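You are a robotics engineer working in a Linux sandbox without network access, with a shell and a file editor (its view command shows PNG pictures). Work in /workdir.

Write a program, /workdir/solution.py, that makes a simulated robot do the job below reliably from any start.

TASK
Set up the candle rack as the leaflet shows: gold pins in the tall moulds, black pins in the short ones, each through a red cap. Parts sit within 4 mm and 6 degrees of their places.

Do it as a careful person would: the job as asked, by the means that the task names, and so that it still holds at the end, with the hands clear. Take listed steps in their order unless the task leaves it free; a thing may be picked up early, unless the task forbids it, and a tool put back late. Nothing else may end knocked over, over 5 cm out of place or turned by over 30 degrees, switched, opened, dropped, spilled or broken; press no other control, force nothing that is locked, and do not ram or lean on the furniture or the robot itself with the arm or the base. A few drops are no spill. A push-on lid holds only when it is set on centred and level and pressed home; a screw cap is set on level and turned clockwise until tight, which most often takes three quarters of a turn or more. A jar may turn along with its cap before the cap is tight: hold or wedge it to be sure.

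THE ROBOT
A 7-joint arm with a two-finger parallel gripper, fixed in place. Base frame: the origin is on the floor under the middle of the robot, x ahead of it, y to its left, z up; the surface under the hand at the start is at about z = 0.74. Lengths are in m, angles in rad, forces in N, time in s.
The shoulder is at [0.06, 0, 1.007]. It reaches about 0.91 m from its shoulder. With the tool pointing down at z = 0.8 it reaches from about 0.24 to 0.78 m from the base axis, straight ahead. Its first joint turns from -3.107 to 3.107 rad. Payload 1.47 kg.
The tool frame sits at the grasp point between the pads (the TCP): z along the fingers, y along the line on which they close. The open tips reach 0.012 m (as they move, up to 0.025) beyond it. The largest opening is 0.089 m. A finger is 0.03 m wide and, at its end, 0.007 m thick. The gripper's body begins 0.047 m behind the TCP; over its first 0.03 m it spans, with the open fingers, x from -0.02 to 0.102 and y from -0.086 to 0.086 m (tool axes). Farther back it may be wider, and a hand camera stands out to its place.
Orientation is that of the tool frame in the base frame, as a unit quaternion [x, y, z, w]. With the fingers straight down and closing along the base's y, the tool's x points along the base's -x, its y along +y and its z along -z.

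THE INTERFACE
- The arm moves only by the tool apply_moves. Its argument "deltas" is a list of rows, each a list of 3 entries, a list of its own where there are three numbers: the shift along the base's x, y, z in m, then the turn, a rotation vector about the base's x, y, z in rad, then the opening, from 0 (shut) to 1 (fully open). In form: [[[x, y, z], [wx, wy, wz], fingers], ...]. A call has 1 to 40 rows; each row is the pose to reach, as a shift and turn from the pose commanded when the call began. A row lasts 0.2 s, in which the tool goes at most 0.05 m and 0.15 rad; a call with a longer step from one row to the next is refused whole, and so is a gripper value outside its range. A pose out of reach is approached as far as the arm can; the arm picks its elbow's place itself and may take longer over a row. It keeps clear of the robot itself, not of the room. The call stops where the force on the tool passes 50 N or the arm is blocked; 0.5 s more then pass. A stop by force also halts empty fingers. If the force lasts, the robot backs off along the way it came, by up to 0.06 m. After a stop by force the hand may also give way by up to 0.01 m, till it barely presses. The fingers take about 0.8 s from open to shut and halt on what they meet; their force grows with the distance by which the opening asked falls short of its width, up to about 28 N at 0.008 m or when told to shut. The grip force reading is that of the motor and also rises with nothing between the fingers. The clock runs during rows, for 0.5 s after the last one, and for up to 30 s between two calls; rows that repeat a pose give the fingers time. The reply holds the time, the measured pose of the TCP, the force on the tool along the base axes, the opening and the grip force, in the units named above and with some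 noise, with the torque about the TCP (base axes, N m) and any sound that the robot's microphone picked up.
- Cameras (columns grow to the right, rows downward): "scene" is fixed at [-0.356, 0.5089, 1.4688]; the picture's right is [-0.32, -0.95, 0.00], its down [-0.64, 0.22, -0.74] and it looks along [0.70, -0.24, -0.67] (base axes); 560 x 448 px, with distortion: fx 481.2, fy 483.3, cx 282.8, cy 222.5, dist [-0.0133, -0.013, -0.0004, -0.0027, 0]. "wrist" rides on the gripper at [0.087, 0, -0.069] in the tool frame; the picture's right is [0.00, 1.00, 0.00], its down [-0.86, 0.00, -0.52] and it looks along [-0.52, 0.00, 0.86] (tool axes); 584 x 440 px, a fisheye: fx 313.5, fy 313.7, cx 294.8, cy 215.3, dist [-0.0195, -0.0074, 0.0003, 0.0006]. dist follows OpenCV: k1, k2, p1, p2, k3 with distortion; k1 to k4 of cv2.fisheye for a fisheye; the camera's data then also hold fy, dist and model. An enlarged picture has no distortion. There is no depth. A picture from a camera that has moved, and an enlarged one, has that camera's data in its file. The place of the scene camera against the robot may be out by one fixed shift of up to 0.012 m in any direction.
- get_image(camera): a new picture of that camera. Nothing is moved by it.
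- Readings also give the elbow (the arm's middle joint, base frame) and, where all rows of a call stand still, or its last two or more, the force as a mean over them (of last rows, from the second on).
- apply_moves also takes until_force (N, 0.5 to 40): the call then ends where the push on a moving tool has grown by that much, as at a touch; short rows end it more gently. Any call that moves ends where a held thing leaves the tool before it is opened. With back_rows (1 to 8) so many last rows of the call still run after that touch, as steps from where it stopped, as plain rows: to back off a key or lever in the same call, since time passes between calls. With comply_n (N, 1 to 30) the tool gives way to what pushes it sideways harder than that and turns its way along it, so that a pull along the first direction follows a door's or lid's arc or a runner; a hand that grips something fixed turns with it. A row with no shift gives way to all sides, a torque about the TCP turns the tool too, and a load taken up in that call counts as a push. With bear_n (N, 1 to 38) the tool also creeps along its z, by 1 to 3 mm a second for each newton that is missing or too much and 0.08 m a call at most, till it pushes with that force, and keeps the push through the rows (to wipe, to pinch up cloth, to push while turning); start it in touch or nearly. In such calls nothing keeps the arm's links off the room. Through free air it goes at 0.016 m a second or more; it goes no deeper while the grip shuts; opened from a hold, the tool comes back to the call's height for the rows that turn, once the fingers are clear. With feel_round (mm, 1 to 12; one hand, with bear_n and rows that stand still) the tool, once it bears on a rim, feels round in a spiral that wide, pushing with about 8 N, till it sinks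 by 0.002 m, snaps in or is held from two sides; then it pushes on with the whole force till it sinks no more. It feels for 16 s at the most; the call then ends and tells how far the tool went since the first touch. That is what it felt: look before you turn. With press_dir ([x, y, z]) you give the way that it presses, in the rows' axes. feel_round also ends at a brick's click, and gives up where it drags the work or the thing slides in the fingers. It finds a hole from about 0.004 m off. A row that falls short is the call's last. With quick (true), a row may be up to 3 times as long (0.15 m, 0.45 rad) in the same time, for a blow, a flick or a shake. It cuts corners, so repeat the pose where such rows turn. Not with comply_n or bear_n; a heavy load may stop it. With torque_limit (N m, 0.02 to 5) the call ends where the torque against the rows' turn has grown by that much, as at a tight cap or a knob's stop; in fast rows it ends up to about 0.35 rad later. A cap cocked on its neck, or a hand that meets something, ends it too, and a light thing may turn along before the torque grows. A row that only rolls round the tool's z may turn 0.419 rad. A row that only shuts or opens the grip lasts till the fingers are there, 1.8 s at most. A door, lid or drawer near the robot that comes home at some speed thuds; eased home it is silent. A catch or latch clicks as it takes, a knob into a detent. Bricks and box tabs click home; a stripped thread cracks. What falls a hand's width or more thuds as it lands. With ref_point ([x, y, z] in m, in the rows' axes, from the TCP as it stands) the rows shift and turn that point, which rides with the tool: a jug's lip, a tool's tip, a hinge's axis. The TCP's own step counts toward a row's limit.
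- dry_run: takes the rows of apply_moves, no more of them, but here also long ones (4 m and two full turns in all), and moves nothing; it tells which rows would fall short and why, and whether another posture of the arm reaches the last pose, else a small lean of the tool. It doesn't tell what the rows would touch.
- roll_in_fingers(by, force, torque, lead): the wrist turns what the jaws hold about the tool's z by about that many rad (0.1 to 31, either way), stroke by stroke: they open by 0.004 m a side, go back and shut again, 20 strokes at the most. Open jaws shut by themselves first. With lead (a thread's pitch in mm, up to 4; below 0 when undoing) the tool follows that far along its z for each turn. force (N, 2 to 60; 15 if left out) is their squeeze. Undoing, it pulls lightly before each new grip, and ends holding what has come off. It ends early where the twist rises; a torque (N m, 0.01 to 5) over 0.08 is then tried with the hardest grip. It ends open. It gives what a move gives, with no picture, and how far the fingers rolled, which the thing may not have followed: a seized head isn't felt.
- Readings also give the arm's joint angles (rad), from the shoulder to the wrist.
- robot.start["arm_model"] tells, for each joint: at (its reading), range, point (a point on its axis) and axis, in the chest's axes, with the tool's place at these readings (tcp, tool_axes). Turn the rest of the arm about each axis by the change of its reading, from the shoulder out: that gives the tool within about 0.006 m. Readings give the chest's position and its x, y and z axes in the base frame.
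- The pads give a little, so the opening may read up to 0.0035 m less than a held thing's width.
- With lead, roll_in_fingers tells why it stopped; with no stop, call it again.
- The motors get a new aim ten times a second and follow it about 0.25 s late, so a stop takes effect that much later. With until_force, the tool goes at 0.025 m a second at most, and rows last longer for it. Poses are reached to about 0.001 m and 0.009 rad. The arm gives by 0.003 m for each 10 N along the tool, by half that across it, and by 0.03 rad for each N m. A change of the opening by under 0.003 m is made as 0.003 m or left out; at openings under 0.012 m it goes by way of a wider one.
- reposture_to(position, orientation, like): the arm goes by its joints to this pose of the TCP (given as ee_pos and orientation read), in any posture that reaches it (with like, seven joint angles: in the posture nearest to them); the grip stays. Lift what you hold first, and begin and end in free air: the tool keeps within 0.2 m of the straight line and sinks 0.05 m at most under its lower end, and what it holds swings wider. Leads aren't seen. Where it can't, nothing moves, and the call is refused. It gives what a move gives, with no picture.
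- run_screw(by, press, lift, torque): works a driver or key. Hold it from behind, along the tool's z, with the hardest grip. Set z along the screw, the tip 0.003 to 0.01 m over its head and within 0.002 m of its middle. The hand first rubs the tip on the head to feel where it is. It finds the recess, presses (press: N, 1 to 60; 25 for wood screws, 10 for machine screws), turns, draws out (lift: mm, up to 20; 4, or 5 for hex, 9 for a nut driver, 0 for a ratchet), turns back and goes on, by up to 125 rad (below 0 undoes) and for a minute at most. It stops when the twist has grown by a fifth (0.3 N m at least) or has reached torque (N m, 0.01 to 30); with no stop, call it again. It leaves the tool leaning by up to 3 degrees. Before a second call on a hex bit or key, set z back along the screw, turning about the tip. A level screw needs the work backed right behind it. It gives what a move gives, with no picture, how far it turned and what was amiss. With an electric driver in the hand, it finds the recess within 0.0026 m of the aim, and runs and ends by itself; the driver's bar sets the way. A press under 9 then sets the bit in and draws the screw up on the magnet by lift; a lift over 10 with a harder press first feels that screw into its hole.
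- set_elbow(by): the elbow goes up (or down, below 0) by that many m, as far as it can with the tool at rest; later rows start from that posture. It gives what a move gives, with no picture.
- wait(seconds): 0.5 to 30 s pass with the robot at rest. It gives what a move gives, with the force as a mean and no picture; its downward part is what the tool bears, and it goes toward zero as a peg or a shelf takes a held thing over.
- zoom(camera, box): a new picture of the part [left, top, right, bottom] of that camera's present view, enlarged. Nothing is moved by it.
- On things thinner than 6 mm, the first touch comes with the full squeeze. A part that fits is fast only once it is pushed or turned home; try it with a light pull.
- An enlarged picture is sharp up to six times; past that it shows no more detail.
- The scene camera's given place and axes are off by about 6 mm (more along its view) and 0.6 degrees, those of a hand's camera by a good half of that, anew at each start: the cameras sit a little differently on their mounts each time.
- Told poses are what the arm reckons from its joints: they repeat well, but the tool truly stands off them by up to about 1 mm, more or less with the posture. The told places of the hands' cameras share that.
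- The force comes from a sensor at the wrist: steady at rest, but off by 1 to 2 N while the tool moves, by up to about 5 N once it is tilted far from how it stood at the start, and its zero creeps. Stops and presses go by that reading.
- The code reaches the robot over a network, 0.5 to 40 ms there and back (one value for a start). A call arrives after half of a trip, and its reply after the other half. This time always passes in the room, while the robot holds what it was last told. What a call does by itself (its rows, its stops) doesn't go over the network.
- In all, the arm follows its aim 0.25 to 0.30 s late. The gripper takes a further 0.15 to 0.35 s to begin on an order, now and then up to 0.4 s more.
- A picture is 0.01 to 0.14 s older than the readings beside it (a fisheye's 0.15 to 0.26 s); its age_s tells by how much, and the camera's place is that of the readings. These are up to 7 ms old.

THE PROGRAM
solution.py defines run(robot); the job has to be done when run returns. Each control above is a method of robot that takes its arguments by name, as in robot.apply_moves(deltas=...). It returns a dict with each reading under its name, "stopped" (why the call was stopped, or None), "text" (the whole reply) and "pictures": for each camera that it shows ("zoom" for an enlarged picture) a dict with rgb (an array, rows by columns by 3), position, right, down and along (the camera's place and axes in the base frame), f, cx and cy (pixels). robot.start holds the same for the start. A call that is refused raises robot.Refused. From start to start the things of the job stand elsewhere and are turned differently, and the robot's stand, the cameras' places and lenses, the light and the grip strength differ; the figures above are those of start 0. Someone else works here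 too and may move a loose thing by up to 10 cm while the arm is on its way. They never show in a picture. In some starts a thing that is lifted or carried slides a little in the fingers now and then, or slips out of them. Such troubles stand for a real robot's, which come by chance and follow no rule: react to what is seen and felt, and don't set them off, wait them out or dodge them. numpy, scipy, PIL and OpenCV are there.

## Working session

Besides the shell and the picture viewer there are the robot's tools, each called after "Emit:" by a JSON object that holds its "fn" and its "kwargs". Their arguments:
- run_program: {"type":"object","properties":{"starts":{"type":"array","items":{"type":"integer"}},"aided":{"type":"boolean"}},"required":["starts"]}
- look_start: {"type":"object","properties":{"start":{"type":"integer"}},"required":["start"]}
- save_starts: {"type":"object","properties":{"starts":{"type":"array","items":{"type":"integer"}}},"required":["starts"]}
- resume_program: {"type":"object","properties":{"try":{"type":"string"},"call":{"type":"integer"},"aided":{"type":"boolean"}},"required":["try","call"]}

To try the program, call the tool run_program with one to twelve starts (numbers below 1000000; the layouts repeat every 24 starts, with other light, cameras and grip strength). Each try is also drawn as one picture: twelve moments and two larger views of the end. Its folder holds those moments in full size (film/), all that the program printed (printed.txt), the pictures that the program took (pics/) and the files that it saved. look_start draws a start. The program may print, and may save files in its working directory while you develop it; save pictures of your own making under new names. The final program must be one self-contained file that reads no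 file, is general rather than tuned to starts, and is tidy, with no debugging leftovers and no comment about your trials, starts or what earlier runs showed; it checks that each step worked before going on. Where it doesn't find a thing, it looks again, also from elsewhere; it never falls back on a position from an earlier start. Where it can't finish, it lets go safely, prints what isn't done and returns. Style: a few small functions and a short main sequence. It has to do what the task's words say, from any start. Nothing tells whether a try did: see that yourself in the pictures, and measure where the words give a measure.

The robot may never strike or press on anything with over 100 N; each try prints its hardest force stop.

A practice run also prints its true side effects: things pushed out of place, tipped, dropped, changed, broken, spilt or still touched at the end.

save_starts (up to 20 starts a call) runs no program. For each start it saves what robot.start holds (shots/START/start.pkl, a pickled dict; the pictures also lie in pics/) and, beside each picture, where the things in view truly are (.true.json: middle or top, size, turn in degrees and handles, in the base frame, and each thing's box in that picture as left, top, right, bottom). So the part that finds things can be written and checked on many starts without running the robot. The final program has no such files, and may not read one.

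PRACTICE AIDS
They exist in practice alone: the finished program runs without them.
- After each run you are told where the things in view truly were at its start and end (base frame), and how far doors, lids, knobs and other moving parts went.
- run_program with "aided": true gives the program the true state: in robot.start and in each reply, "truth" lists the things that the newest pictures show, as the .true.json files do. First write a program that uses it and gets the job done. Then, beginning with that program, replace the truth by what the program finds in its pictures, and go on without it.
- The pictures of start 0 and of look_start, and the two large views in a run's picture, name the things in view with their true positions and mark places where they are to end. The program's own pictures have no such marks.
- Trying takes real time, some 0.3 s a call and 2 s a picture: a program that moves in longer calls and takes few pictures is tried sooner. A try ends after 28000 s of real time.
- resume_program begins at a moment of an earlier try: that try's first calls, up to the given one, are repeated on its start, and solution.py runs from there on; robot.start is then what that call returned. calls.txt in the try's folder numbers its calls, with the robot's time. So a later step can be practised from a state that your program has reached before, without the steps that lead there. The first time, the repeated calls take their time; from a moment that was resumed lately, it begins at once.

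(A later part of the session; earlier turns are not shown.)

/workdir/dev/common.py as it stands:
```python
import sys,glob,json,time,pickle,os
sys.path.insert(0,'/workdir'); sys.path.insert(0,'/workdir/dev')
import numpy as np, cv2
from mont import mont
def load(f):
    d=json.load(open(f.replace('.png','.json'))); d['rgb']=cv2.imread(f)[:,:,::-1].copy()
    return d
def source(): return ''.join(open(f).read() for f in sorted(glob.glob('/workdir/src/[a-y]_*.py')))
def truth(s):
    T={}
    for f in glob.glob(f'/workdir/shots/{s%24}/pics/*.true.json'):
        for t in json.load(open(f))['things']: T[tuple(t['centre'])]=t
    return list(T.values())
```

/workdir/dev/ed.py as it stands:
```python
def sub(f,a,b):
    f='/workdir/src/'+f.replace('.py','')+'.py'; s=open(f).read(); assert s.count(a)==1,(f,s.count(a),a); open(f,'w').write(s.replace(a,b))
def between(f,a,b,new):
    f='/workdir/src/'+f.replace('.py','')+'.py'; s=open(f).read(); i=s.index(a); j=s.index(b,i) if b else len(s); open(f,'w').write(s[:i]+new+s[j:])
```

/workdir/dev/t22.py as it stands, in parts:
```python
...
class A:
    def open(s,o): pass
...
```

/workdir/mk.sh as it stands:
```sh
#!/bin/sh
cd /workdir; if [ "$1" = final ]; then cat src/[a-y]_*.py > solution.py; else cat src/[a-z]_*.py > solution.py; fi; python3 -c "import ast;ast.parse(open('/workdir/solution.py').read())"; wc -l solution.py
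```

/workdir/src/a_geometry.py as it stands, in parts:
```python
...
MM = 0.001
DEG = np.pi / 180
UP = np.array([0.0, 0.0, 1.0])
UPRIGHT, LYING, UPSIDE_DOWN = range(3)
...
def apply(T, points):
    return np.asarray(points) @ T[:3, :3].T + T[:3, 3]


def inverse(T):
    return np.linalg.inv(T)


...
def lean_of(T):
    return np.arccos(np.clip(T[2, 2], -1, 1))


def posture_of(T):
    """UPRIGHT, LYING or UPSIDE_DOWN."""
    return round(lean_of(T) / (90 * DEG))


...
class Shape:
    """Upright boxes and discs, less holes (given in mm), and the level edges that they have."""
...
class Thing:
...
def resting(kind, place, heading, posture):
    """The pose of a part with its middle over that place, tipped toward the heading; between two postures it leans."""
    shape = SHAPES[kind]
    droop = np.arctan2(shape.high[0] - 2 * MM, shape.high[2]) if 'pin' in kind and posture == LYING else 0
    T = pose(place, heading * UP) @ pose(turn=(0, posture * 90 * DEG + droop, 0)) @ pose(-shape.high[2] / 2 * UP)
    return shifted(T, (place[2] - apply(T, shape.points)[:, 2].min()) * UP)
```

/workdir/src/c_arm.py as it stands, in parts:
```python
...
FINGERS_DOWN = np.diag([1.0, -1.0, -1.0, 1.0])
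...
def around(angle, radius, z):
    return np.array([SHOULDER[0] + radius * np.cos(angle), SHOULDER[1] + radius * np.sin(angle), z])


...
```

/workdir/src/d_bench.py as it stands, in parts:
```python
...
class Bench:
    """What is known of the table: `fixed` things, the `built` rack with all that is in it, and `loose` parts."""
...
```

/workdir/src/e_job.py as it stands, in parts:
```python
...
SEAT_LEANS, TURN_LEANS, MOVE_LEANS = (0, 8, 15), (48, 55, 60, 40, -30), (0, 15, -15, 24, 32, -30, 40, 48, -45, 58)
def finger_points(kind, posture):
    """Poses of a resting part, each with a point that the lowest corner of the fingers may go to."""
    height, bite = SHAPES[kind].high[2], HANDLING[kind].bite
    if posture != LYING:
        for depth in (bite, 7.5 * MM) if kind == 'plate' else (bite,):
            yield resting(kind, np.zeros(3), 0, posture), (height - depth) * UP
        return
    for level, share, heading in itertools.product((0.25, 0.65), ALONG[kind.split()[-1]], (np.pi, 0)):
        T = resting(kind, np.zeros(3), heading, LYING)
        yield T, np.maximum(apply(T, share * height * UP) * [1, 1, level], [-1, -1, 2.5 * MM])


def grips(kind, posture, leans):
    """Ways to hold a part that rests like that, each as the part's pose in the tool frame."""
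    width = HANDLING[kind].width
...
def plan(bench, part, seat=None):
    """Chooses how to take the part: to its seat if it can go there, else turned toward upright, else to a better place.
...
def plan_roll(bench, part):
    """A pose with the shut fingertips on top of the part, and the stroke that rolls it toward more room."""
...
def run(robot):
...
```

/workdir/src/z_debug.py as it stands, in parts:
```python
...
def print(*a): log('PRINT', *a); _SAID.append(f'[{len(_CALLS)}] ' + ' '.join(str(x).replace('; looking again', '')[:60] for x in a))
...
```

Emit:
{"fn": "run_program", "kwargs": {"starts": [144,145,146,147,148,149,150,151,152,153,154,157]}}

```text
start 144: the program ran to its end; ended at 906 s after 393 calls; force stops 0; side effects: none; picture: runs/036_start144/film.png
truly, at the start (base frame, m): candle rack middle [0.506, 0.293, 0.775], turned -45.0 degrees; hole plate middle [0.356, 0.171, 0.758], turned -31.0 degrees; tall candle mould middle [0.205, 0.489, 0.795], turned -135.0 degrees; long wick pin middle [0.663, 0.207, 0.805], turned -157.0 degrees; centring cap middle [0.114, 0.483, 0.746], turned -147.0 degrees; tall candle mould middle [0.65, 0.384, 0.795], turned -141.0 degrees; long wick pin middle [0.697, 0.322, 0.805], turned 81.0 degrees; centring cap middle [0.157, 0.637, 0.746], turned -41.0 degrees; tall candle mould middle [0.328, 0.486, 0.795], turned -162.0 degrees; long wick pin middle [0.668, -0.034, 0.805], turned -139.0 degrees; centring cap middle [0.244, 0.326, 0.746], turned -32.0 degrees; short candle mould middle [0.505, 0.492, 0.776], turned -160.0 degrees; short wick pin middle [0.531, 0.029, 0.786], turned -147.0 degrees; centring cap middle [0.585, -0.113, 0.746], turned 111.0 degrees; short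 candle mould middle [0.438, 0.529, 0.776], turned -65.0 degrees; short wick pin middle [0.494, -0.04, 0.786], turned -10.0 degrees
truly, at the end (base frame, m): candle rack middle [0.506, 0.293, 0.775], turned -45.0 degrees; hole plate middle [0.506, 0.293, 0.799], turned -45.0 degrees; tall candle mould middle [0.48, 0.372, 0.82], turned -165.0 degrees; long wick pin middle [0.533, 0.32, 0.834], turned -142.0 degrees; centring cap middle [0.532, 0.32, 0.872], turned 109.0 degrees; tall candle mould middle [0.586, 0.268, 0.82], turned -156.0 degrees; long wick pin middle [0.586, 0.268, 0.834], turned 81.0 degrees; centring cap middle [0.481, 0.267, 0.834], turned -115.0 degrees; tall candle mould middle [0.532, 0.32, 0.82], turned 139.0 degrees; long wick pin middle [0.48, 0.372, 0.834], turned -94.0 degrees; centring cap middle [0.479, 0.371, 0.872], turned -92.0 degrees; short candle mould middle [0.532, 0.215, 0.801], turned -175.0 degrees; short wick pin middle [0.481, 0.267, 0.815], turned -118.0 degrees; centring cap middle [0.586, 0.268, 0.872], turned 111.0 degrees; short candle mould middle [0.481, 0.267, 0.801], turned -50.0 degrees; centring cap middle [0.532, 0.215, 0.834], turned -43.0 degrees

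start 145: the program ran to its end; ended at 931 s after 373 calls; force stops 0; side effects: none; picture: runs/036_start145/film.png
truly, at the start (base frame, m): candle rack middle [0.579, 0.32, 0.775], turned 140.0 degrees; hole plate middle [0.379, 0.171, 0.758], turned -44.0 degrees; tall candle mould middle [0.407, 0.458, 0.795], turned -113.0 degrees; long wick pin middle [0.506, 0.028, 0.805], turned 79.0 degrees; centring cap middle [0.042, 0.48, 0.746], turned -72.0 degrees; tall candle mould middle [0.397, 0.62, 0.795], turned -113.0 degrees; long wick pin middle [0.738, 0.015, 0.805], turned -103.0 degrees; centring cap middle [0.191, 0.418, 0.746], turned 125.0 degrees; tall candle mould middle [0.186, 0.574, 0.795], turned 98.0 degrees; long wick pin middle [0.757, 0.084, 0.805], turned 144.0 degrees; centring cap middle [0.134, 0.357, 0.746], turned -39.0 degrees; short candle mould middle [0.458, 0.54, 0.776], turned 29.0 degrees; short wick pin middle [0.516, 0.197, 0.786], turned -108.0 degrees; centring cap middle [0.63, -0.042, 0.746], turned -43.0 degrees; short candle mould middle [0.245, 0.632, 0.776], turned 83.0 degrees; short wick pin middle [0.817, -0.068, 0.786], turned 129.0 degrees
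truly, at the end (base frame, m): candle rack middle [0.579, 0.32, 0.775], turned 140.0 degrees; hole plate middle [0.579, 0.32, 0.799], turned -40.0 degrees; tall candle mould middle [0.547, 0.396, 0.82], turned -138.0 degrees; long wick pin middle [0.547, 0.395, 0.834], turned 113.0 degrees; centring cap middle [0.66, 0.3, 0.872], turned -172.0 degrees; tall candle mould middle [0.66, 0.3, 0.82], turned -168.0 degrees; long wick pin middle [0.604, 0.349, 0.834], turned -68.0 degrees; centring cap middle [0.604, 0.348, 0.872], turned 40.0 degrees; tall candle mould middle [0.604, 0.348, 0.82], turned 28.0 degrees; long wick pin middle [0.66, 0.301, 0.834], turned 163.0 degrees; centring cap middle [0.547, 0.395, 0.872], turned -110.0 degrees; short candle mould middle [0.612, 0.244, 0.801], turned -12.0 degrees; short wick pin middle [0.556, 0.292, 0.815], turned -104.0 degrees; centring cap middle [0.556, 0.292, 0.834], turned -23.0 degrees; short candle mould middle [0.555, 0.292, 0.801], turned 43.0 degrees; short wick pin middle [0.612, 0.244, 0.815], turned 149.0 degrees

start 146: the program ran to its end; ended at 1389 s after 499 calls; force stops 0; side effects: none; picture: runs/036_start146/film.png
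truly, at the start (base frame, m): candle rack middle [0.502, 0.353, 0.775], turned -46.0 degrees; hole plate middle [0.358, 0.231, 0.758], turned -52.0 degrees; tall candle mould middle [0.322, 0.664, 0.795], turned 7.0 degrees; long wick pin middle [0.623, 0.149, 0.805], turned 66.0 degrees; centring cap middle [0.206, 0.452, 0.746], turned -54.0 degrees; tall candle mould middle [0.345, 0.467, 0.795], turned -55.0 degrees; long wick pin middle [0.799, 0.159, 0.805], turned -21.0 degrees; centring cap middle [0.089, 0.669, 0.746], turned 58.0 degrees; tall candle mould middle [0.251, 0.389, 0.795], turned 150.0 degrees; long wick pin middle [0.824, 0.252, 0.805], turned -36.0 degrees; centring cap middle [0.137, 0.519, 0.746], turned 61.0 degrees; short candle mould middle [0.204, 0.577, 0.776], turned 124.0 degrees; short wick pin middle [0.594, 0.42, 0.786], turned -72.0 degrees; centring cap middle [0.803, 0.036, 0.746], turned 116.0 degrees; short candle mould middle [0.202, 0.694, 0.776], turned -163.0 degrees; short wick pin middle [0.727, 0.252, 0.786], turned 89.0 degrees
truly, at the end (base frame, m): candle rack middle [0.502, 0.353, 0.775], turned -46.0 degrees; hole plate middle [0.502, 0.353, 0.799], turned 134.0 degrees; tall candle mould middle [0.58, 0.326, 0.82], turned -69.0 degrees; centring cap middle [0.206, 0.452, 0.746], turned -54.0 degrees; tall candle mould middle [0.528, 0.379, 0.82], turned -117.0 degrees; centring cap middle [0.089, 0.669, 0.746], turned 58.0 degrees; tall candle mould middle [0.477, 0.432, 0.82], turned 134.0 degrees; long wick pin middle [0.825, 0.347, 0.75], turned 21.0 degrees; centring cap middle [0.137, 0.519, 0.746], turned 61.0 degrees; short candle mould middle [0.424, 0.381, 0.801], turned 94.0 degrees; short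 wick pin middle [0.594, 0.42, 0.786], turned -72.0 degrees; centring cap middle [0.803, 0.036, 0.746], turned 116.0 degrees; short candle mould middle [0.527, 0.275, 0.801], turned 152.0 degrees; short wick pin middle [0.727, 0.252, 0.786], turned 89.0 degrees; centring cap middle [0.458, 0.059, 0.746], turned 171.0 degrees; short candle mould middle [0.476, 0.328, 0.801], turned -152.0 degrees
the gold pin slipped out of the fingers
the gold pin slipped out of the fingers
the gold pin is not where it was
the hand has no room at the gold pin
the hand has no room at the gold pin
the hand has no room at the gold pin
the hand has no room at the gold pin
the hand has no room at the gold pin
the hand has no room at the gold pin
the hand has no room at the gold pin
Stopped: a gold pin could not be put in.
Not in place: 1 x gold pin, 3 x black pin, 6 x cap

start 147: the program ran to its end; ended at 958 s after 398 calls; force stops 0; side effects: none; picture: runs/036_start147/film.png
truly, at the start (base frame, m): candle rack middle [0.471, 0.018, 0.775], turned -99.0 degrees; hole plate middle [0.279, 0.072, 0.758], turned -85.0 degrees; tall candle mould middle [0.636, 0.29, 0.795], turned -172.0 degrees; long wick pin middle [0.463, -0.213, 0.805], turned 51.0 degrees; centring cap middle [0.282, 0.46, 0.746], turned 168.0 degrees; tall candle mould middle [0.535, 0.343, 0.795], turned 157.0 degrees; long wick pin middle [0.359, -0.259, 0.805], turned 143.0 degrees; centring cap middle [0.498, 0.248, 0.746], turned -94.0 degrees; tall candle mould middle [0.463, 0.469, 0.795], turned 112.0 degrees; long wick pin middle [0.555, -0.289, 0.805], turned 151.0 degrees; centring cap middle [0.37, 0.529, 0.746], turned -138.0 degrees; short candle mould middle [0.3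, 0.357, 0.776], turned 148.0 degrees; short wick pin middle [0.583, -0.368, 0.786], turned -66.0 degrees; centring cap middle [0.254, -0.269, 0.746], turned -146.0 degrees; short candle mould middle [0.271, 0.538, 0.776], turned 25.0 degrees; short wick pin middle [0.275, -0.146, 0.786], turned -168.0 degrees
truly, at the end (base frame, m): candle rack middle [0.471, 0.018, 0.775], turned -99.0 degrees; hole plate middle [0.472, 0.018, 0.799], turned -99.0 degrees; tall candle mould middle [0.497, -0.061, 0.82], turned -166.0 degrees; long wick pin middle [0.51, 0.012, 0.834], turned 87.0 degrees; centring cap middle [0.437, 0.024, 0.834], turned 144.0 degrees; tall candle mould middle [0.519, 0.085, 0.82], turned 133.0 degrees; long wick pin middle [0.52, 0.084, 0.834], turned -167.0 degrees; centring cap middle [0.447, 0.097, 0.834], turned -103.0 degrees; tall candle mould middle [0.509, 0.012, 0.82], turned 103.0 degrees; long wick pin middle [0.497, -0.061, 0.834], turned 173.0 degrees; centring cap middle [0.425, -0.049, 0.834], turned 108.0 degrees; short candle mould middle [0.437, 0.024, 0.801], turned 93.0 degrees; short wick pin middle [0.424, -0.05, 0.815], turned -45.0 degrees; centring cap middle [0.52, 0.084, 0.872], turned -50.0 degrees; short candle mould middle [0.424, -0.05, 0.801], turned -60.0 degrees; centring cap middle [0.497, -0.062, 0.872], turned 178.0 degrees

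start 148: the program ran to its end; ended at 984 s after 403 calls; force stops 0; side effects: none; picture: runs/036_start148/film.png
truly, at the start (base frame, m): candle rack middle [0.56, 0.045, 0.775], turned -93.0 degrees; hole plate middle [0.379, 0.075, 0.758], turned -92.0 degrees; tall candle mould middle [0.67, 0.271, 0.795], turned 25.0 degrees; long wick pin middle [0.687, -0.349, 0.805], turned 34.0 degrees; centring cap middle [0.362, 0.282, 0.746], turned 139.0 degrees; tall candle mould middle [0.694, 0.154, 0.795], turned 105.0 degrees; long wick pin middle [0.5, -0.234, 0.805], turned -55.0 degrees; centring cap middle [0.463, 0.249, 0.746], turned -179.0 degrees; tall candle mould middle [0.344, 0.526, 0.795], turned 142.0 degrees; long wick pin middle [0.331, -0.111, 0.805], turned -65.0 degrees; centring cap middle [0.374, 0.386, 0.746], turned 75.0 degrees; short candle mould middle [0.584, 0.256, 0.776], turned 136.0 degrees; short wick pin middle [0.704, -0.195, 0.786], turned 158.0 degrees; centring cap middle [0.326, -0.199, 0.746], turned 4.0 degrees; short candle mould middle [0.525, 0.436, 0.776], turned 154.0 degrees; short wick pin middle [0.6, -0.17, 0.786], turned -165.0 degrees
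truly, at the end (base frame, m): candle rack middle [0.56, 0.045, 0.775], turned -93.0 degrees; hole plate middle [0.561, 0.045, 0.799], turned -93.0 degrees; tall candle mould middle [0.594, -0.03, 0.82], turned 37.0 degrees; long wick pin middle [0.594, -0.03, 0.834], turned 57.0 degrees; centring cap middle [0.594, -0.03, 0.872], turned 159.0 degrees; tall candle mould middle [0.598, 0.043, 0.82], turned 127.0 degrees; long wick pin middle [0.599, 0.042, 0.834], turned -15.0 degrees; centring cap middle [0.525, 0.048, 0.834], turned 163.0 degrees; tall candle mould middle [0.603, 0.117, 0.82], turned 93.0 degrees; long wick pin middle [0.604, 0.118, 0.834], turned -41.0 degrees; centring cap middle [0.519, -0.026, 0.834], turned -19.0 degrees; short candle mould middle [0.529, 0.122, 0.801], turned 117.0 degrees; short wick pin middle [0.52, -0.027, 0.815], turned 170.0 degrees; centring cap middle [0.604, 0.117, 0.872], turned 76.0 degrees; short candle mould middle [0.525, 0.048, 0.801], turned 118.0 degrees; short wick pin middle [0.525, 0.048, 0.815], turned -136.0 degrees
the gold pin slipped out of the fingers

start 149: the program ran to its end; ended at 1053 s after 424 calls; force stops 0; side effects: none; picture: runs/036_start149/film.png
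truly, at the start (base frame, m): candle rack middle [0.555, -0.221, 0.775], turned -119.0 degrees; hole plate middle [0.333, -0.208, 0.758], turned -92.0 degrees; tall candle mould middle [0.42, -0.025, 0.795], turned -163.0 degrees; long wick pin middle [0.39, -0.494, 0.805], turned -54.0 degrees; centring cap middle [0.612, 0.016, 0.746], turned 156.0 degrees; tall candle mould middle [0.451, 0.199, 0.795], turned 16.0 degrees; long wick pin middle [0.379, -0.408, 0.805], turned 32.0 degrees; centring cap middle [0.519, 0.029, 0.746], turned -19.0 degrees; tall candle mould middle [0.587, 0.193, 0.795], turned -71.0 degrees; long wick pin middle [0.544, -0.556, 0.805], turned -128.0 degrees; centring cap middle [0.293, 0.186, 0.746], turned 25.0 degrees; short candle mould middle [0.304, 0.045, 0.776], turned 139.0 degrees; short wick pin middle [0.365, -0.612, 0.786], turned 123.0 degrees; centring cap middle [0.444, -0.678, 0.746], turned 113.0 degrees; short candle mould middle [0.652, 0.105, 0.776], turned 64.0 degrees; short wick pin middle [0.633, -0.425, 0.786], turned -60.0 degrees
truly, at the end (base frame, m): candle rack middle [0.555, -0.221, 0.775], turned -119.0 degrees; hole plate middle [0.555, -0.222, 0.799], turned 61.0 degrees; tall candle mould middle [0.624, -0.176, 0.82], turned -176.0 degrees; long wick pin middle [0.589, -0.24, 0.834], turned -23.0 degrees; centring cap middle [0.558, -0.139, 0.834], turned 142.0 degrees; tall candle mould middle [0.588, -0.239, 0.82], turned 2.0 degrees; long wick pin middle [0.624, -0.176, 0.834], turned 63.0 degrees; centring cap middle [0.588, -0.24, 0.872], turned 13.0 degrees; tall candle mould middle [0.552, -0.305, 0.82], turned -160.0 degrees; long wick pin middle [0.553, -0.306, 0.834], turned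 -112.0 degrees; centring cap middle [0.624, -0.175, 0.872], turned 10.0 degrees; short candle mould middle [0.558, -0.139, 0.801], turned 110.0 degrees; centring cap middle [0.488, -0.27, 0.834], turned 99.0 degrees; short candle mould middle [0.488, -0.27, 0.801], turned 21.0 degrees; short wick pin middle [0.524, -0.204, 0.815], turned -58.0 degrees; centring cap middle [0.524, -0.204, 0.834], turned -18.0 degrees
the cap is not where it was

start 150: the program ran to its end; ended at 967 s after 403 calls; force stops 0; side effects: none; picture: runs/036_start150/film.png
truly, at the start (base frame, m): candle rack middle [0.51, 0.018, 0.775], turned -90.0 degrees; hole plate middle [0.311, 0.005, 0.758], turned -90.0 degrees; tall candle mould middle [0.641, 0.146, 0.795], turned 80.0 degrees; long wick pin middle [0.559, -0.164, 0.805], turned 159.0 degrees; centring cap middle [0.454, 0.506, 0.746], turned 173.0 degrees; tall candle mould middle [0.464, 0.342, 0.795], turned -114.0 degrees; long wick pin middle [0.631, -0.064, 0.805], turned -72.0 degrees; centring cap middle [0.404, 0.208, 0.746], turned -86.0 degrees; tall candle mould middle [0.539, 0.46, 0.795], turned 11.0 degrees; long wick pin middle [0.4, -0.406, 0.805], turned 171.0 degrees; centring cap middle [0.312, 0.187, 0.746], turned -175.0 degrees; short candle mould middle [0.325, 0.283, 0.776], turned 69.0 degrees; short wick pin middle [0.522, -0.349, 0.786], turned -129.0 degrees; centring cap middle [0.398, -0.314, 0.746], turned -176.0 degrees; short candle mould middle [0.555, 0.359, 0.776], turned 76.0 degrees; short wick pin middle [0.337, -0.208, 0.786], turned 124.0 degrees
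truly, at the end (base frame, m): candle rack middle [0.51, 0.018, 0.775], turned -90.0 degrees; hole plate middle [0.511, 0.018, 0.799], turned -90.0 degrees; tall candle mould middle [0.548, 0.018, 0.82], turned 107.0 degrees; long wick pin middle [0.548, 0.093, 0.834], turned -172.0 degrees; centring cap middle [0.475, 0.018, 0.834], turned 128.0 degrees; tall candle mould middle [0.548, 0.093, 0.82], turned -144.0 degrees; long wick pin middle [0.548, -0.057, 0.834], turned -73.0 degrees; centring cap middle [0.548, 0.018, 0.872], turned -86.0 degrees; tall candle mould middle [0.548, -0.057, 0.82], turned -79.0 degrees; long wick pin middle [0.549, 0.019, 0.834], turned -143.0 degrees; centring cap middle [0.548, 0.093, 0.872], turned -160.0 degrees; short candle mould middle [0.473, 0.092, 0.801], turned 22.0 degrees; short wick pin middle [0.475, -0.056, 0.815], turned -98.0 degrees; centring cap middle [0.473, 0.092, 0.834], turned -101.0 degrees; short candle mould middle [0.474, -0.055, 0.801], turned 45.0 degrees; centring cap middle [0.474, -0.056, 0.834], turned -83.0 degrees
the short mould is not where it was

start 151: the program ran to its end; ended at 910 s after 377 calls; force stops 0; side effects: none; picture: runs/036_start151/film.png
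truly, at the start (base frame, m): candle rack middle [0.581, 0.012, 0.775], turned 88.0 degrees; hole plate middle [0.381, -0.04, 0.758], turned -90.0 degrees; tall candle mould middle [0.497, 0.187, 0.795], turned -74.0 degrees; long wick pin middle [0.588, -0.447, 0.805], turned -19.0 degrees; centring cap middle [0.402, 0.237, 0.746], turned -122.0 degrees; tall candle mould middle [0.401, 0.146, 0.795], turned -167.0 degrees; long wick pin middle [0.411, -0.227, 0.805], turned -37.0 degrees; centring cap middle [0.541, 0.266, 0.746], turned 101.0 degrees; tall candle mould middle [0.613, 0.199, 0.795], turned -13.0 degrees; long wick pin middle [0.701, -0.155, 0.805], turned -28.0 degrees; centring cap middle [0.414, 0.34, 0.746], turned 175.0 degrees; short candle mould middle [0.608, 0.347, 0.776], turned 33.0 degrees; short wick pin middle [0.405, -0.526, 0.786], turned -133.0 degrees; centring cap middle [0.304, -0.236, 0.746], turned 129.0 degrees; short candle mould middle [0.515, 0.376, 0.776], turned 33.0 degrees; short wick pin middle [0.4, -0.308, 0.786], turned 55.0 degrees
truly, at the end (base frame, m): candle rack middle [0.581, 0.012, 0.775], turned 88.0 degrees; hole plate middle [0.581, 0.012, 0.799], turned 88.0 degrees; tall candle mould middle [0.618, 0.01, 0.82], turned -61.0 degrees; long wick pin middle [0.616, -0.064, 0.834], turned 24.0 degrees; centring cap middle [0.618, 0.01, 0.872], turned -94.0 degrees; tall candle mould middle [0.622, 0.085, 0.82], turned 176.0 degrees; long wick pin middle [0.622, 0.085, 0.834], turned 7.0 degrees; centring cap middle [0.544, 0.013, 0.834], turned 70.0 degrees; tall candle mould middle [0.616, -0.064, 0.82], turned -75.0 degrees; long wick pin middle [0.619, 0.01, 0.834], turned -15.0 degrees; centring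 cap middle [0.616, -0.063, 0.872], turned 67.0 degrees; short candle mould middle [0.545, 0.013, 0.801], turned 1.0 degrees; short wick pin middle [0.542, -0.061, 0.815], turned -76.0 degrees; centring cap middle [0.622, 0.085, 0.872], turned -143.0 degrees; short candle mould middle [0.548, 0.088, 0.801], turned 1.0 degrees; centring cap middle [0.548, 0.087, 0.834], turned -180.0 degrees

start 152: the program ran to its end; ended at 964 s after 396 calls; force stops 0; side effects: none; picture: runs/036_start152/film.png
truly, at the start (base frame, m): candle rack middle [0.506, 0.293, 0.775], turned -45.0 degrees; hole plate middle [0.429, 0.144, 0.758], turned -44.0 degrees; tall candle mould middle [0.267, 0.402, 0.795], turned 145.0 degrees; long wick pin middle [0.618, 0.129, 0.805], turned -55.0 degrees; centring cap middle [0.176, 0.65, 0.746], turned 11.0 degrees; tall candle mould middle [0.383, 0.563, 0.795], turned 82.0 degrees; long wick pin middle [0.754, 0.177, 0.805], turned 90.0 degrees; centring cap middle [0.127, 0.369, 0.746], turned -134.0 degrees; tall candle mould middle [0.237, 0.31, 0.795], turned 79.0 degrees; long wick pin middle [0.739, -0.002, 0.805], turned -30.0 degrees; centring cap middle [0.106, 0.483, 0.746], turned 127.0 degrees; short candle mould middle [0.351, 0.388, 0.776], turned 130.0 degrees; short wick pin middle [0.714, -0.089, 0.786], turned 132.0 degrees; centring cap middle [0.577, 0.41, 0.746], turned 49.0 degrees; short candle mould middle [-0.004, 0.42, 0.776], turned -69.0 degrees; short wick pin middle [0.579, -0.102, 0.786], turned 93.0 degrees
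truly, at the end (base frame, m): candle rack middle [0.506, 0.293, 0.775], turned -45.0 degrees; hole plate middle [0.505, 0.293, 0.799], turned -45.0 degrees; tall candle mould middle [0.532, 0.32, 0.82], turned 85.0 degrees; long wick pin middle [0.48, 0.371, 0.834], turned -26.0 degrees; centring cap middle [0.532, 0.216, 0.834], turned -63.0 degrees; tall candle mould middle [0.584, 0.268, 0.82], turned 22.0 degrees; long wick pin middle [0.585, 0.267, 0.834], turned 104.0 degrees; centring cap middle [0.48, 0.372, 0.872], turned 151.0 degrees; tall candle mould middle [0.48, 0.372, 0.82], turned 64.0 degrees; long wick pin middle [0.533, 0.32, 0.834], turned 0.0 degrees; centring cap middle [0.532, 0.32, 0.872], turned 22.0 degrees; short candle mould middle [0.479, 0.267, 0.801], turned 40.0 degrees; short wick pin middle [0.479, 0.268, 0.815], turned 176.0 degrees; centring cap middle [0.479, 0.268, 0.834], turned 4.0 degrees; short candle mould middle [0.427, 0.32, 0.801], turned -128.0 degrees; short wick pin middle [0.428, 0.321, 0.815], turned 152.0 degrees

start 153: the program ran to its end; ended at 933 s after 390 calls; force stops 0; side effects: none; picture: runs/036_start153/film.png
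truly, at the start (base frame, m): candle rack middle [0.456, -0.139, 0.775], turned -92.0 degrees; hole plate middle [0.279, -0.086, 0.758], turned -94.0 degrees; tall candle mould middle [0.606, 0.134, 0.795], turned 118.0 degrees; long wick pin middle [0.214, -0.378, 0.805], turned 16.0 degrees; centring cap middle [0.386, 0.117, 0.746], turned 160.0 degrees; tall candle mould middle [0.474, 0.165, 0.795], turned 46.0 degrees; long wick pin middle [0.435, -0.546, 0.805], turned 5.0 degrees; centring cap middle [0.361, 0.343, 0.746], turned -174.0 degrees; tall candle mould middle [0.526, 0.247, 0.795], turned -27.0 degrees; long wick pin middle [0.43, -0.377, 0.805], turned 3.0 degrees; centring cap middle [0.257, 0.23, 0.746], turned 39.0 degrees; short candle mould middle [0.224, 0.347, 0.776], turned -65.0 degrees; short wick pin middle [0.448, -0.432, 0.786], turned -96.0 degrees; centring cap middle [0.323, -0.322, 0.746], turned -141.0 degrees; short candle mould middle [0.501, 0.077, 0.776], turned 55.0 degrees; short wick pin middle [0.26, -0.62, 0.786], turned 164.0 degrees
truly, at the end (base frame, m): candle rack middle [0.456, -0.139, 0.775], turned -92.0 degrees; hole plate middle [0.456, -0.139, 0.799], turned -92.0 degrees; tall candle mould middle [0.49, -0.215, 0.82], turned 55.0 degrees; long wick pin middle [0.497, -0.065, 0.834], turned 89.0 degrees; centring cap middle [0.493, -0.14, 0.872], turned 82.0 degrees; tall candle mould middle [0.497, -0.065, 0.82], turned 29.0 degrees; long wick pin middle [0.491, -0.215, 0.834], turned 33.0 degrees; centring cap middle [0.424, -0.063, 0.834], turned 109.0 degrees; tall candle mould middle [0.493, -0.14, 0.82], turned -104.0 degrees; long wick pin middle [0.492, -0.141, 0.834], turned 32.0 degrees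; centring cap middle [0.497, -0.066, 0.872], turned -53.0 degrees; short candle mould middle [0.42, -0.137, 0.801], turned -142.0 degrees; short wick pin middle [0.424, -0.063, 0.815], turned -68.0 degrees; centring cap middle [0.49, -0.215, 0.872], turned -130.0 degrees; short candle mould middle [0.417, -0.211, 0.801], turned 8.0 degrees; short wick pin middle [0.417, -0.212, 0.815], turned -153.0 degrees

start 154: the program ran to its end; ended at 1018 s after 406 calls; force stops 0; side effects: none; picture: runs/036_start154/film.png
truly, at the start (base frame, m): candle rack middle [0.515, 0.334, 0.775], turned -46.0 degrees; hole plate middle [0.383, 0.194, 0.758], turned -36.0 degrees; tall candle mould middle [0.11, 0.329, 0.795], turned 179.0 degrees; long wick pin middle [0.701, 0.208, 0.805], turned 0.0 degrees; centring cap middle [0.255, 0.5, 0.746], turned 85.0 degrees; tall candle mould middle [0.021, 0.442, 0.795], turned -176.0 degrees; long wick pin middle [0.581, 0.109, 0.805], turned 10.0 degrees; centring cap middle [0.352, 0.465, 0.746], turned 36.0 degrees; tall candle mould middle [0.182, 0.374, 0.795], turned 117.0 degrees; long wick pin middle [0.707, -0.019, 0.805], turned 156.0 degrees; centring cap middle [0.209, 0.6, 0.746], turned 104.0 degrees; short candle mould middle [0.2, 0.27, 0.776], turned -56.0 degrees; short wick pin middle [0.673, -0.106, 0.786], turned -44.0 degrees; centring cap middle [0.742, -0.138, 0.746], turned -33.0 degrees; short candle mould middle [0.297, 0.374, 0.776], turned 124.0 degrees; short wick pin middle [0.839, -0.022, 0.786], turned -112.0 degrees
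truly, at the end (base frame, m): candle rack middle [0.515, 0.334, 0.775], turned -46.0 degrees; hole plate middle [0.515, 0.334, 0.799], turned -46.0 degrees; tall candle mould middle [0.491, 0.413, 0.82], turned 147.0 degrees; long wick pin middle [0.595, 0.308, 0.834], turned 16.0 degrees; centring cap middle [0.491, 0.414, 0.872], turned 11.0 degrees; tall candle mould middle [0.594, 0.307, 0.82], turned 93.0 degrees; long wick pin middle [0.491, 0.414, 0.834], turned 39.0 degrees; centring cap middle [0.543, 0.361, 0.872], turned -70.0 degrees; tall candle mould middle [0.543, 0.36, 0.82], turned 41.0 degrees; long wick pin middle [0.543, 0.36, 0.834], turned -160.0 degrees; centring cap middle [0.594, 0.307, 0.872], turned 14.0 degrees; short candle mould middle [0.438, 0.362, 0.801], turned -75.0 degrees; short wick pin middle [0.49, 0.309, 0.815], turned -1.0 degrees; centring cap middle [0.489, 0.309, 0.834], turned -36.0 degrees; short candle mould middle [0.489, 0.309, 0.801], turned 92.0 degrees; short wick pin middle [0.542, 0.255, 0.815], turned -78.0 degrees
the cap is not where it was

start 157: the program ran to its end; ended at 1010 s after 405 calls; force stops 0; side effects: none; picture: runs/036_start157/film.png
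truly, at the start (base frame, m): candle rack middle [0.651, 0.282, 0.775], turned -46.0 degrees; hole plate middle [0.5, 0.153, 0.758], turned -48.0 degrees; tall candle mould middle [0.392, 0.419, 0.795], turned -90.0 degrees; long wick pin middle [0.899, -0.051, 0.805], turned 20.0 degrees; centring cap middle [0.333, 0.298, 0.746], turned 34.0 degrees; tall candle mould middle [0.296, 0.401, 0.795], turned 61.0 degrees; long wick pin middle [0.751, 0.067, 0.805], turned 127.0 degrees; centring cap middle [0.272, 0.229, 0.746], turned 25.0 degrees; tall candle mould middle [0.556, 0.441, 0.795], turned 8.0 degrees; long wick pin middle [0.634, 0.042, 0.805], turned -58.0 degrees; centring cap middle [0.355, 0.533, 0.746], turned 13.0 degrees; short candle mould middle [0.141, 0.407, 0.776], turned 119.0 degrees; short wick pin middle [0.785, -0.12, 0.786], turned -100.0 degrees; centring cap middle [0.597, -0.106, 0.746], turned 103.0 degrees; short candle mould middle [0.237, 0.348, 0.776], turned 97.0 degrees; short wick pin middle [0.834, 0.205, 0.786], turned 166.0 degrees
truly, at the end (base frame, m): candle rack middle [0.651, 0.282, 0.775], turned -46.0 degrees; hole plate middle [0.651, 0.282, 0.799], turned -46.0 degrees; tall candle mould middle [0.678, 0.308, 0.82], turned -136.0 degrees; long wick pin middle [0.73, 0.255, 0.834], turned 33.0 degrees; centring cap middle [0.679, 0.308, 0.872], turned -27.0 degrees; tall candle mould middle [0.627, 0.361, 0.82], turned 30.0 degrees; long wick pin middle [0.678, 0.308, 0.834], turned 156.0 degrees; centring cap middle [0.627, 0.361, 0.872], turned -21.0 degrees; tall candle mould middle [0.73, 0.255, 0.82], turned -21.0 degrees; long wick pin middle [0.627, 0.362, 0.834], turned -26.0 degrees; centring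 cap middle [0.573, 0.309, 0.834], turned -33.0 degrees; short candle mould middle [0.625, 0.257, 0.801], turned 72.0 degrees; short wick pin middle [0.626, 0.257, 0.815], turned -55.0 degrees; centring cap middle [0.73, 0.255, 0.872], turned 102.0 degrees; short candle mould middle [0.573, 0.31, 0.801], turned 63.0 degrees; short wick pin middle [0.677, 0.204, 0.815], turned 162.0 degrees
```

View /workdir/runs/036_start146/film.png

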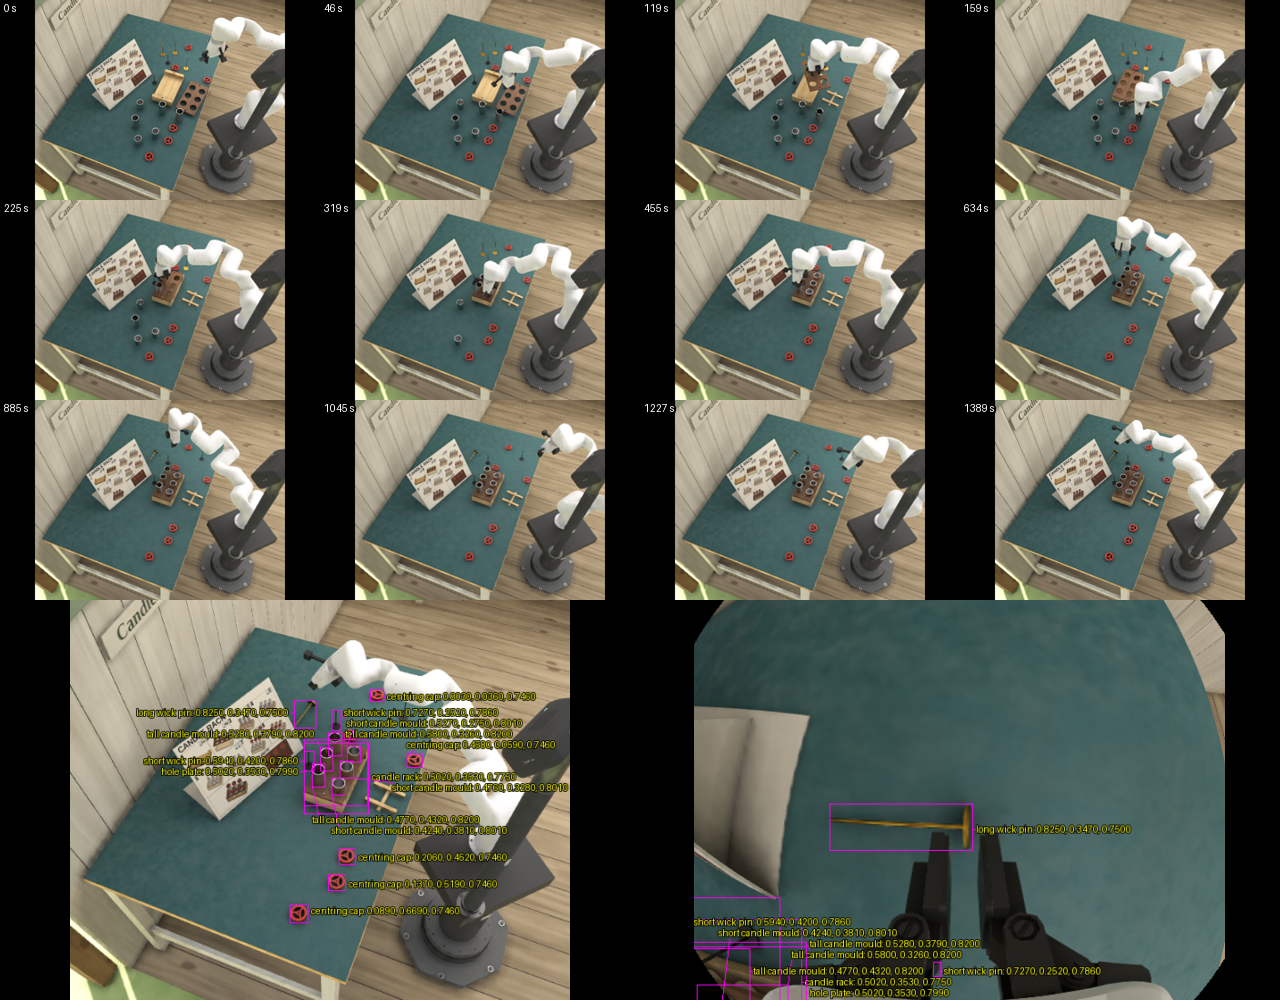

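```bash
cd /workdir; head -3 runs/036_start146/calls.txt | cut -c1-200; grep -n -iE "left the tool|stop" runs/036_start146/calls.txt | cut -c1-160 | head; grep -n zoom runs/036_start146/calls.txt | cut -c1-40 | tail -42 | tr '\n' ';'; cat dev/cp.py
```

```text
1 1.4 s apply_moves
2 5.0 s reposture_to
3 7.5 s apply_moves
145:145 375.7 s zoom;152:152 400.6 s zoom;161:161 418.9 s zoom;165:165 424.2 s zoom;171:171 441.2 s zoom;178:178 457.2 s zoom;182:182 465.5 s zoom;210:210 526.9 s zoom;217:217 545.9 s zoom;222:222 559.2 s zoom;226:226 566.7 s zoom;253:253 634.4 s zoom;256:256 641.8 s zoom;259:259 649.2 s zoom;262:262 678.0 s zoom;267:267 691.5 s zoom;290:290 748.5 s zoom;293:293 756.1 s zoom;296:296 763.8 s zoom;300:300 792.9 s zoom;325:325 851.9 s zoom;328:328 859.3 s zoom;331:331 866.6 s zoom;335:335 895.9 s zoom;358:358 952.8 s zoom;361:361 960.2 s zoom;364:364 967.6 s zoom;368:368 996.4 s zoom;391:391 1053.5 s zoom;394:394 1060.9 s zoom;397:397 1068.4 s zoom;401:401 1098.1 s zoom;426:426 1157.6 s zoom;429:429 1165.0 s zoom;432:432 1172.4 s zoom;457:457 1249.6 s zoom;460:460 1257.0 s zoom;463:463 1264.7 s zoom;487:487 1340.5 s zoom;490:490 1347.9 s zoom;493:493 1355.3 s zoom;497:497 1385.1 s zoom;# cp.py RUN n n n ... : montage of the pictures of these calls
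import glob,os,cv2,numpy as np,sys
def pics(run):
    d='/workdir/runs/'+run
    files=[f for f in sorted(glob.glob(d+'/pics/*.png'),key=lambda f:int(os.path.basename(f).split('_')[0])) if '/000_' not in f]
    calls=[l.split() for l in open(d+'/calls.txt') if l[0].isdigit()]
    ns=[int(c[0]) for c in calls if c[3] in('get_image','zoom')]
    return dict(zip(ns[len(ns)-len(files):],files))
if __name__=='__main__':
    P=pics(sys.argv[1]); ims=[]
    for n in map(int,sys.argv[2:]):
        n=min(P,key=lambda k:abs(k-n)); im=cv2.imread(P[n]); s=380/max(im.shape[:2]); im=cv2.resize(im,None,fx=s,fy=s,interpolation=cv2.INTER_AREA)
        c=np.zeros((380,380,3),np.uint8); c[:im.shape[0],:im.shape[1]]=im
        cv2.putText(c,f'call {n}',(4,18),0,0.6,(0,255,255),2); ims.append(c)
    while len(ims)%4: ims.append(np.zeros_like(ims[0]))
    cv2.imwrite('/workdir/m.png',np.vstack([np.hstack(ims[k:k+4]) for k in range(0,len(ims),4)]))
```

```bash
cd /workdir/dev; cat > t40.py <<'E'
from rec import *
import sys
SS=pickle.load(open('/workdir/runs/033_start122/states.pkl','rb'))
S=[S for S in SS.values() if S['loose'][S['part']][0]=='gold pin'][-1]
b=Bench.__new__(Bench); b.table,b.sector,b.mat=S['table'],S['sector'],S['mat']
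for g in('fixed','built','loose'): setattr(b,g,[Thing(k,T) for k,T in S[g]])
b.loose.pop(S['part']); seat=S['seat']
def code(p):
    b.loose.append(p); h=plan(b,p,seat)
    if h is None:
        try: plan_roll(b,p); c='r'
        except Trouble: c='X'
    else: c='U' if posture_of(h[3])==0 else 'f' if abs(h[0][1,2])>.9 else 'm'
    b.loose.pop(); return c
t0=time.time()
p=Thing('gold pin',resting('gold pin',np.array([.825,.347,b.table]),111*DEG,LYING)); print('the case',code(p),time.time()-t0)
for kind in sys.argv[1:]:
    for r in (.27,.32,.66,.72,.76,.8,.84,.88,.92):
        a=-8*DEG if r>.4 else 70*DEG
        print(kind,r,''.join(code(Thing(kind,resting(kind,around(a,r,b.table),a+h*DEG,LYING))) for h in range(0,181,15)),flush=True)
E
time python3 t40.py 'gold pin'
```

```text
the case r 4.0387701988220215
gold pin 0.27 mUUUUUUUUmmmm
gold pin 0.32 mUUUUUUUUUmmm
gold pin 0.66 mmmmUmUUmmUUU
Still running in the background as job /tmp/bash_jobs.1000/669063bda096 (pid 12248).
```

```bash
cd /workdir; cat /tmp/bash_jobs.1000/669063bda096/stdout; kill -- -$(cat /tmp/bash_jobs.1000/669063bda096/pid); grep -hA12 "PICK gold pin" runs/033_start12[0-4]/log.txt | grep " held" | head -6; cd dev; python3 - <<'E'
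from ed import *
sub('e_job',"""        yield T, np.maximum(apply(T, share * height * UP) * [1, 1, level], [-1, -1, 2.5 * MM])
""","""        yield T, np.maximum(apply(T, share * height * UP) * [1, 1, level], [-1, -1, 2.5 * MM])
    for heading in (np.pi / 2, -np.pi / 2) if 'pin' in kind else ():  # a pin that lies crosswise goes by its foot
        T = resting(kind, np.zeros(3), heading, LYING)
        yield T, apply(T, (-5.5 * MM, 0, 1.5 * MM))
""")
E
cd ..; ./mk.sh; cd dev; cat > t41.py <<'E'
exec(open('t40.py').read().split('t0=time.time()')[0])
print([(round(lean_of(inverse(g)@resting('gold pin',np.zeros(3),np.pi/2,LYING)@FINGERS_DOWN)/DEG)) for g in grips('gold pin',LYING,MOVE_LEANS) if abs(g[1,2])>.9])
import cProfile,pstats
p=Thing('gold pin',resting('gold pin',np.array([.825,.347,b.table]),111*DEG,LYING))
t0=time.time(); cProfile.run("print('the case',code(p))",'/tmp/prof'); print(time.time()-t0)
pstats.Stats('/tmp/prof').sort_stats('cumtime').print_stats(14)
E
python3 t41.py | cut -c1-130
```

```text
the case r 4.0387701988220215
gold pin 0.27 mUUUUUUUUmmmm
gold pin 0.32 mUUUUUUUUUmmm
gold pin 0.66 mmmmUmUUmmUUU
gold pin 0.72 mmmmmmUUUUUUU
[176]  held twist 2 lean 0 w 0.0041 
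[197]  held twist -3 lean 0 w 0.0041 
[214]  held twist 3 lean 7 w 0.0041 
[173]  held twist -3 lean 0 w 0.0038 
[189]  held twist -1 lean 0 w 0.0038 
[209]  held twist -6 lean 8 w 0.0038 
1404 solution.py
[]
the case r
5.48088002204895
Mon Dec 28 07:45:40 2026    /tmp/prof

         4267184 function calls (4267176 primitive calls) in 5.480 seconds

   Ordered by: cumulative time
   List reduced from 164 to 14 due to restriction <14>

   ncalls  tottime  percall  cumtime  percall filename:lineno(function)
        1    0.000    0.000    5.479    5.479 {built-in method builtins.exec}
        1    0.000    0.000    5.479    5.479 <string>:1(<module>)
        1    0.000    0.000    5.479    5.479 <string>:8(code)
        1    0.002    0.002    5.424    5.424 <string>:1011(plan)
      438    0.016    0.000    4.810    0.011 <string>:979(best_pose)
      902    0.594    0.001    2.344    0.003 <string>:129(skin)
     1147    0.017    0.000    2.162    0.002 <string>:215(hand_shape)
     1147    0.061    0.000    2.111    0.002 <string>:96(__init__)
    34410    0.441    0.000    2.011    0.000 <string>:105(_outline)
    86535    1.470    0.000    1.470    0.000 {built-in method numpy.array}
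     2634    0.010    0.000    0.666    0.000 <string>:553(comfortable)
   103230    0.097    0.000    0.634    0.000 <string>:112(<genexpr>)
      221    0.004    0.000    0.568    0.003 <string>:962(grips)
```

```bash
cd /workdir/dev; python3 - <<'E'
from ed import *
sub('e_job',"(-5.5 * MM, 0, 1.5 * MM)","(-5.5 * MM, 0, 2.5 * MM)")
E
cd ..; ./mk.sh; cd dev; cat > t41.py <<'E'
exec(open('t40.py').read().split('t0=time.time()')[0])
import functools
hand_shape=functools.cache(hand_shape); Shape.skin=functools.cache(Shape.skin)
if len(sys.argv)<3:
    for k in ('gold pin','black pin'): print(k,[round(np.degrees(np.arctan2(-g[0,0],g[2,0]))) for g in grips(k,LYING,MOVE_LEANS) if abs(g[1,2])>.9])
    p=Thing('gold pin',resting('gold pin',np.array([.825,.347,b.table]),111*DEG,LYING)); print('the case',code(p))
kind=sys.argv[1]
for r in (.76,.8,.84,.88,.92):
    a=-22*DEG
    print(kind,r,''.join(code(Thing(kind,resting(kind,around(a,r,b.table),a+h*DEG,LYING))) for h in range(0,181,15)),flush=True)
E
timeout 500 python3 t41.py 'gold pin' > /tmp/a.txt & timeout 500 python3 t41.py 'tall mould' x > /tmp/b.txt; wait; cat /tmp/a.txt /tmp/b.txt
```

```text
1404 solution.py
```

```bash
cd /workdir/dev; ps aux --sort=-%cpu | head -4 | cut -c1-160; timeout 100 python3 -u -X faulthandler -c "
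import faulthandler; faulthandler.dump_traceback_later(60)
import sys; sys.argv=['x','gold pin']
exec(open('t41.py').read())" 2>&1 | cut -c1-150 | head -20
```

```text
USER       PID %CPU %MEM    VSZ   RSS TTY      STAT START   TIME COMMAND
root        51  0.6  0.0      0     0 ?        S    Dec27   6:15 [kswapd0]
root         1  0.5  0.3  66736 13980 ?        S<Ll Dec27   5:41 /process_api --firecracker-init --addr 0.0.0.0:2024 --max-ws-buffer-size 32768 --block-local-co
gold pin [0, 0, 15, 15, -15, -15, 24, 24, 32, 32, -30, -30, 40, 40, 48, 48, -45, -45, 58, 58]
black pin [0, 0, 15, 15, -15, -15, 24, 24, 32, 32, -30, -30, 40, 40, 48, 48, -45, -45, 58, 58]
the case f
Timeout (0:01:00)!
Thread 0x00007f5e738ab780 (most recent call first):
  File "<string>", line 133 in <genexpr>
  File "<string>", line 133 in skin
  File "<string>", line 982 in best_pose
  File "<string>", line 1003 in free_pose
  File "<string>", line 1029 in plan
  File "<string>", line 9 in code
  File "<string>", line 10 in <genexpr>
  File "<string>", line 10 in <module>
  File "<string>", line 4 in <module>
```

```bash
cd /workdir/dev; cat > t41.py <<'E'
exec(open('t40.py').read().split('t0=time.time()')[0])
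import functools,rec
rec.hand_shape=functools.cache(rec.hand_shape); Shape.skin=functools.lru_cache(200)(Shape.skin)
N=[0]; _fp=rec.free_pose
def fp(*a): N[0]+=1; return _fp(*a)
rec.free_pose=fp
kind=sys.argv[1]
for r in (.76,.8,.84,.88,.92):
    a=-22*DEG; out=[]
    for h in range(0,181,22):
        t0=time.time(); N[0]=0; c=code(Thing(kind,resting(kind,around(a,r,b.table),a+h*DEG,LYING))); out.append('%s/%d/%.0fs'%(c,N[0],time.time()-t0))
    print(kind,r,' '.join(out),flush=True)
E
timeout 400 python3 t41.py 'gold pin' > /tmp/a.txt & timeout 400 python3 t41.py 'tall mould' x > /tmp/b.txt; wait; cat /tmp/a.txt /tmp/b.txt
```

```text
gold pin 0.76 f/51/9s m/53/9s m/69/13s m/39/7s U/12/2s U/3/1s U/1/0s U/1/0s U/1/0s
gold pin 0.8 m/43/8s f/53/9s f/58/10s m/20/4s f/9/2s U/3/1s U/1/0s U/1/0s U/1/0s
gold pin 0.84 m/35/6s m/28/5s f/24/4s f/9/2s f/9/2s f/7/1s U/2/0s U/1/0s U/1/0s
gold pin 0.88 m/11/2s m/7/2s f/7/1s f/9/2s f/7/1s X/0/1s X/0/1s U/1/0s U/1/0s
gold pin 0.92 X/0/1s X/0/1s X/0/1s X/0/1s X/0/1s X/0/1s X/0/1s X/0/1s X/0/1s
tall mould 0.76 m/57/10s m/57/10s m/73/13s m/59/11s U/7/1s U/1/0s U/1/0s U/1/0s U/1/0s
tall mould 0.8 m/57/10s m/57/10s m/67/12s m/39/7s r/0/1s U/1/0s U/1/0s U/1/0s U/1/0s
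tall mould 0.84 m/49/8s m/47/8s m/39/7s r/0/1s r/0/1s r/0/1s U/1/0s U/1/0s U/1/0s
tall mould 0.88 m/27/5s m/23/4s m/7/1s X/0/1s X/0/1s X/0/1s X/0/1s U/1/0s U/1/0s
tall mould 0.92 X/0/1s X/0/1s X/0/1s X/0/1s X/0/1s X/0/1s X/0/1s X/0/1s X/0/1s
```

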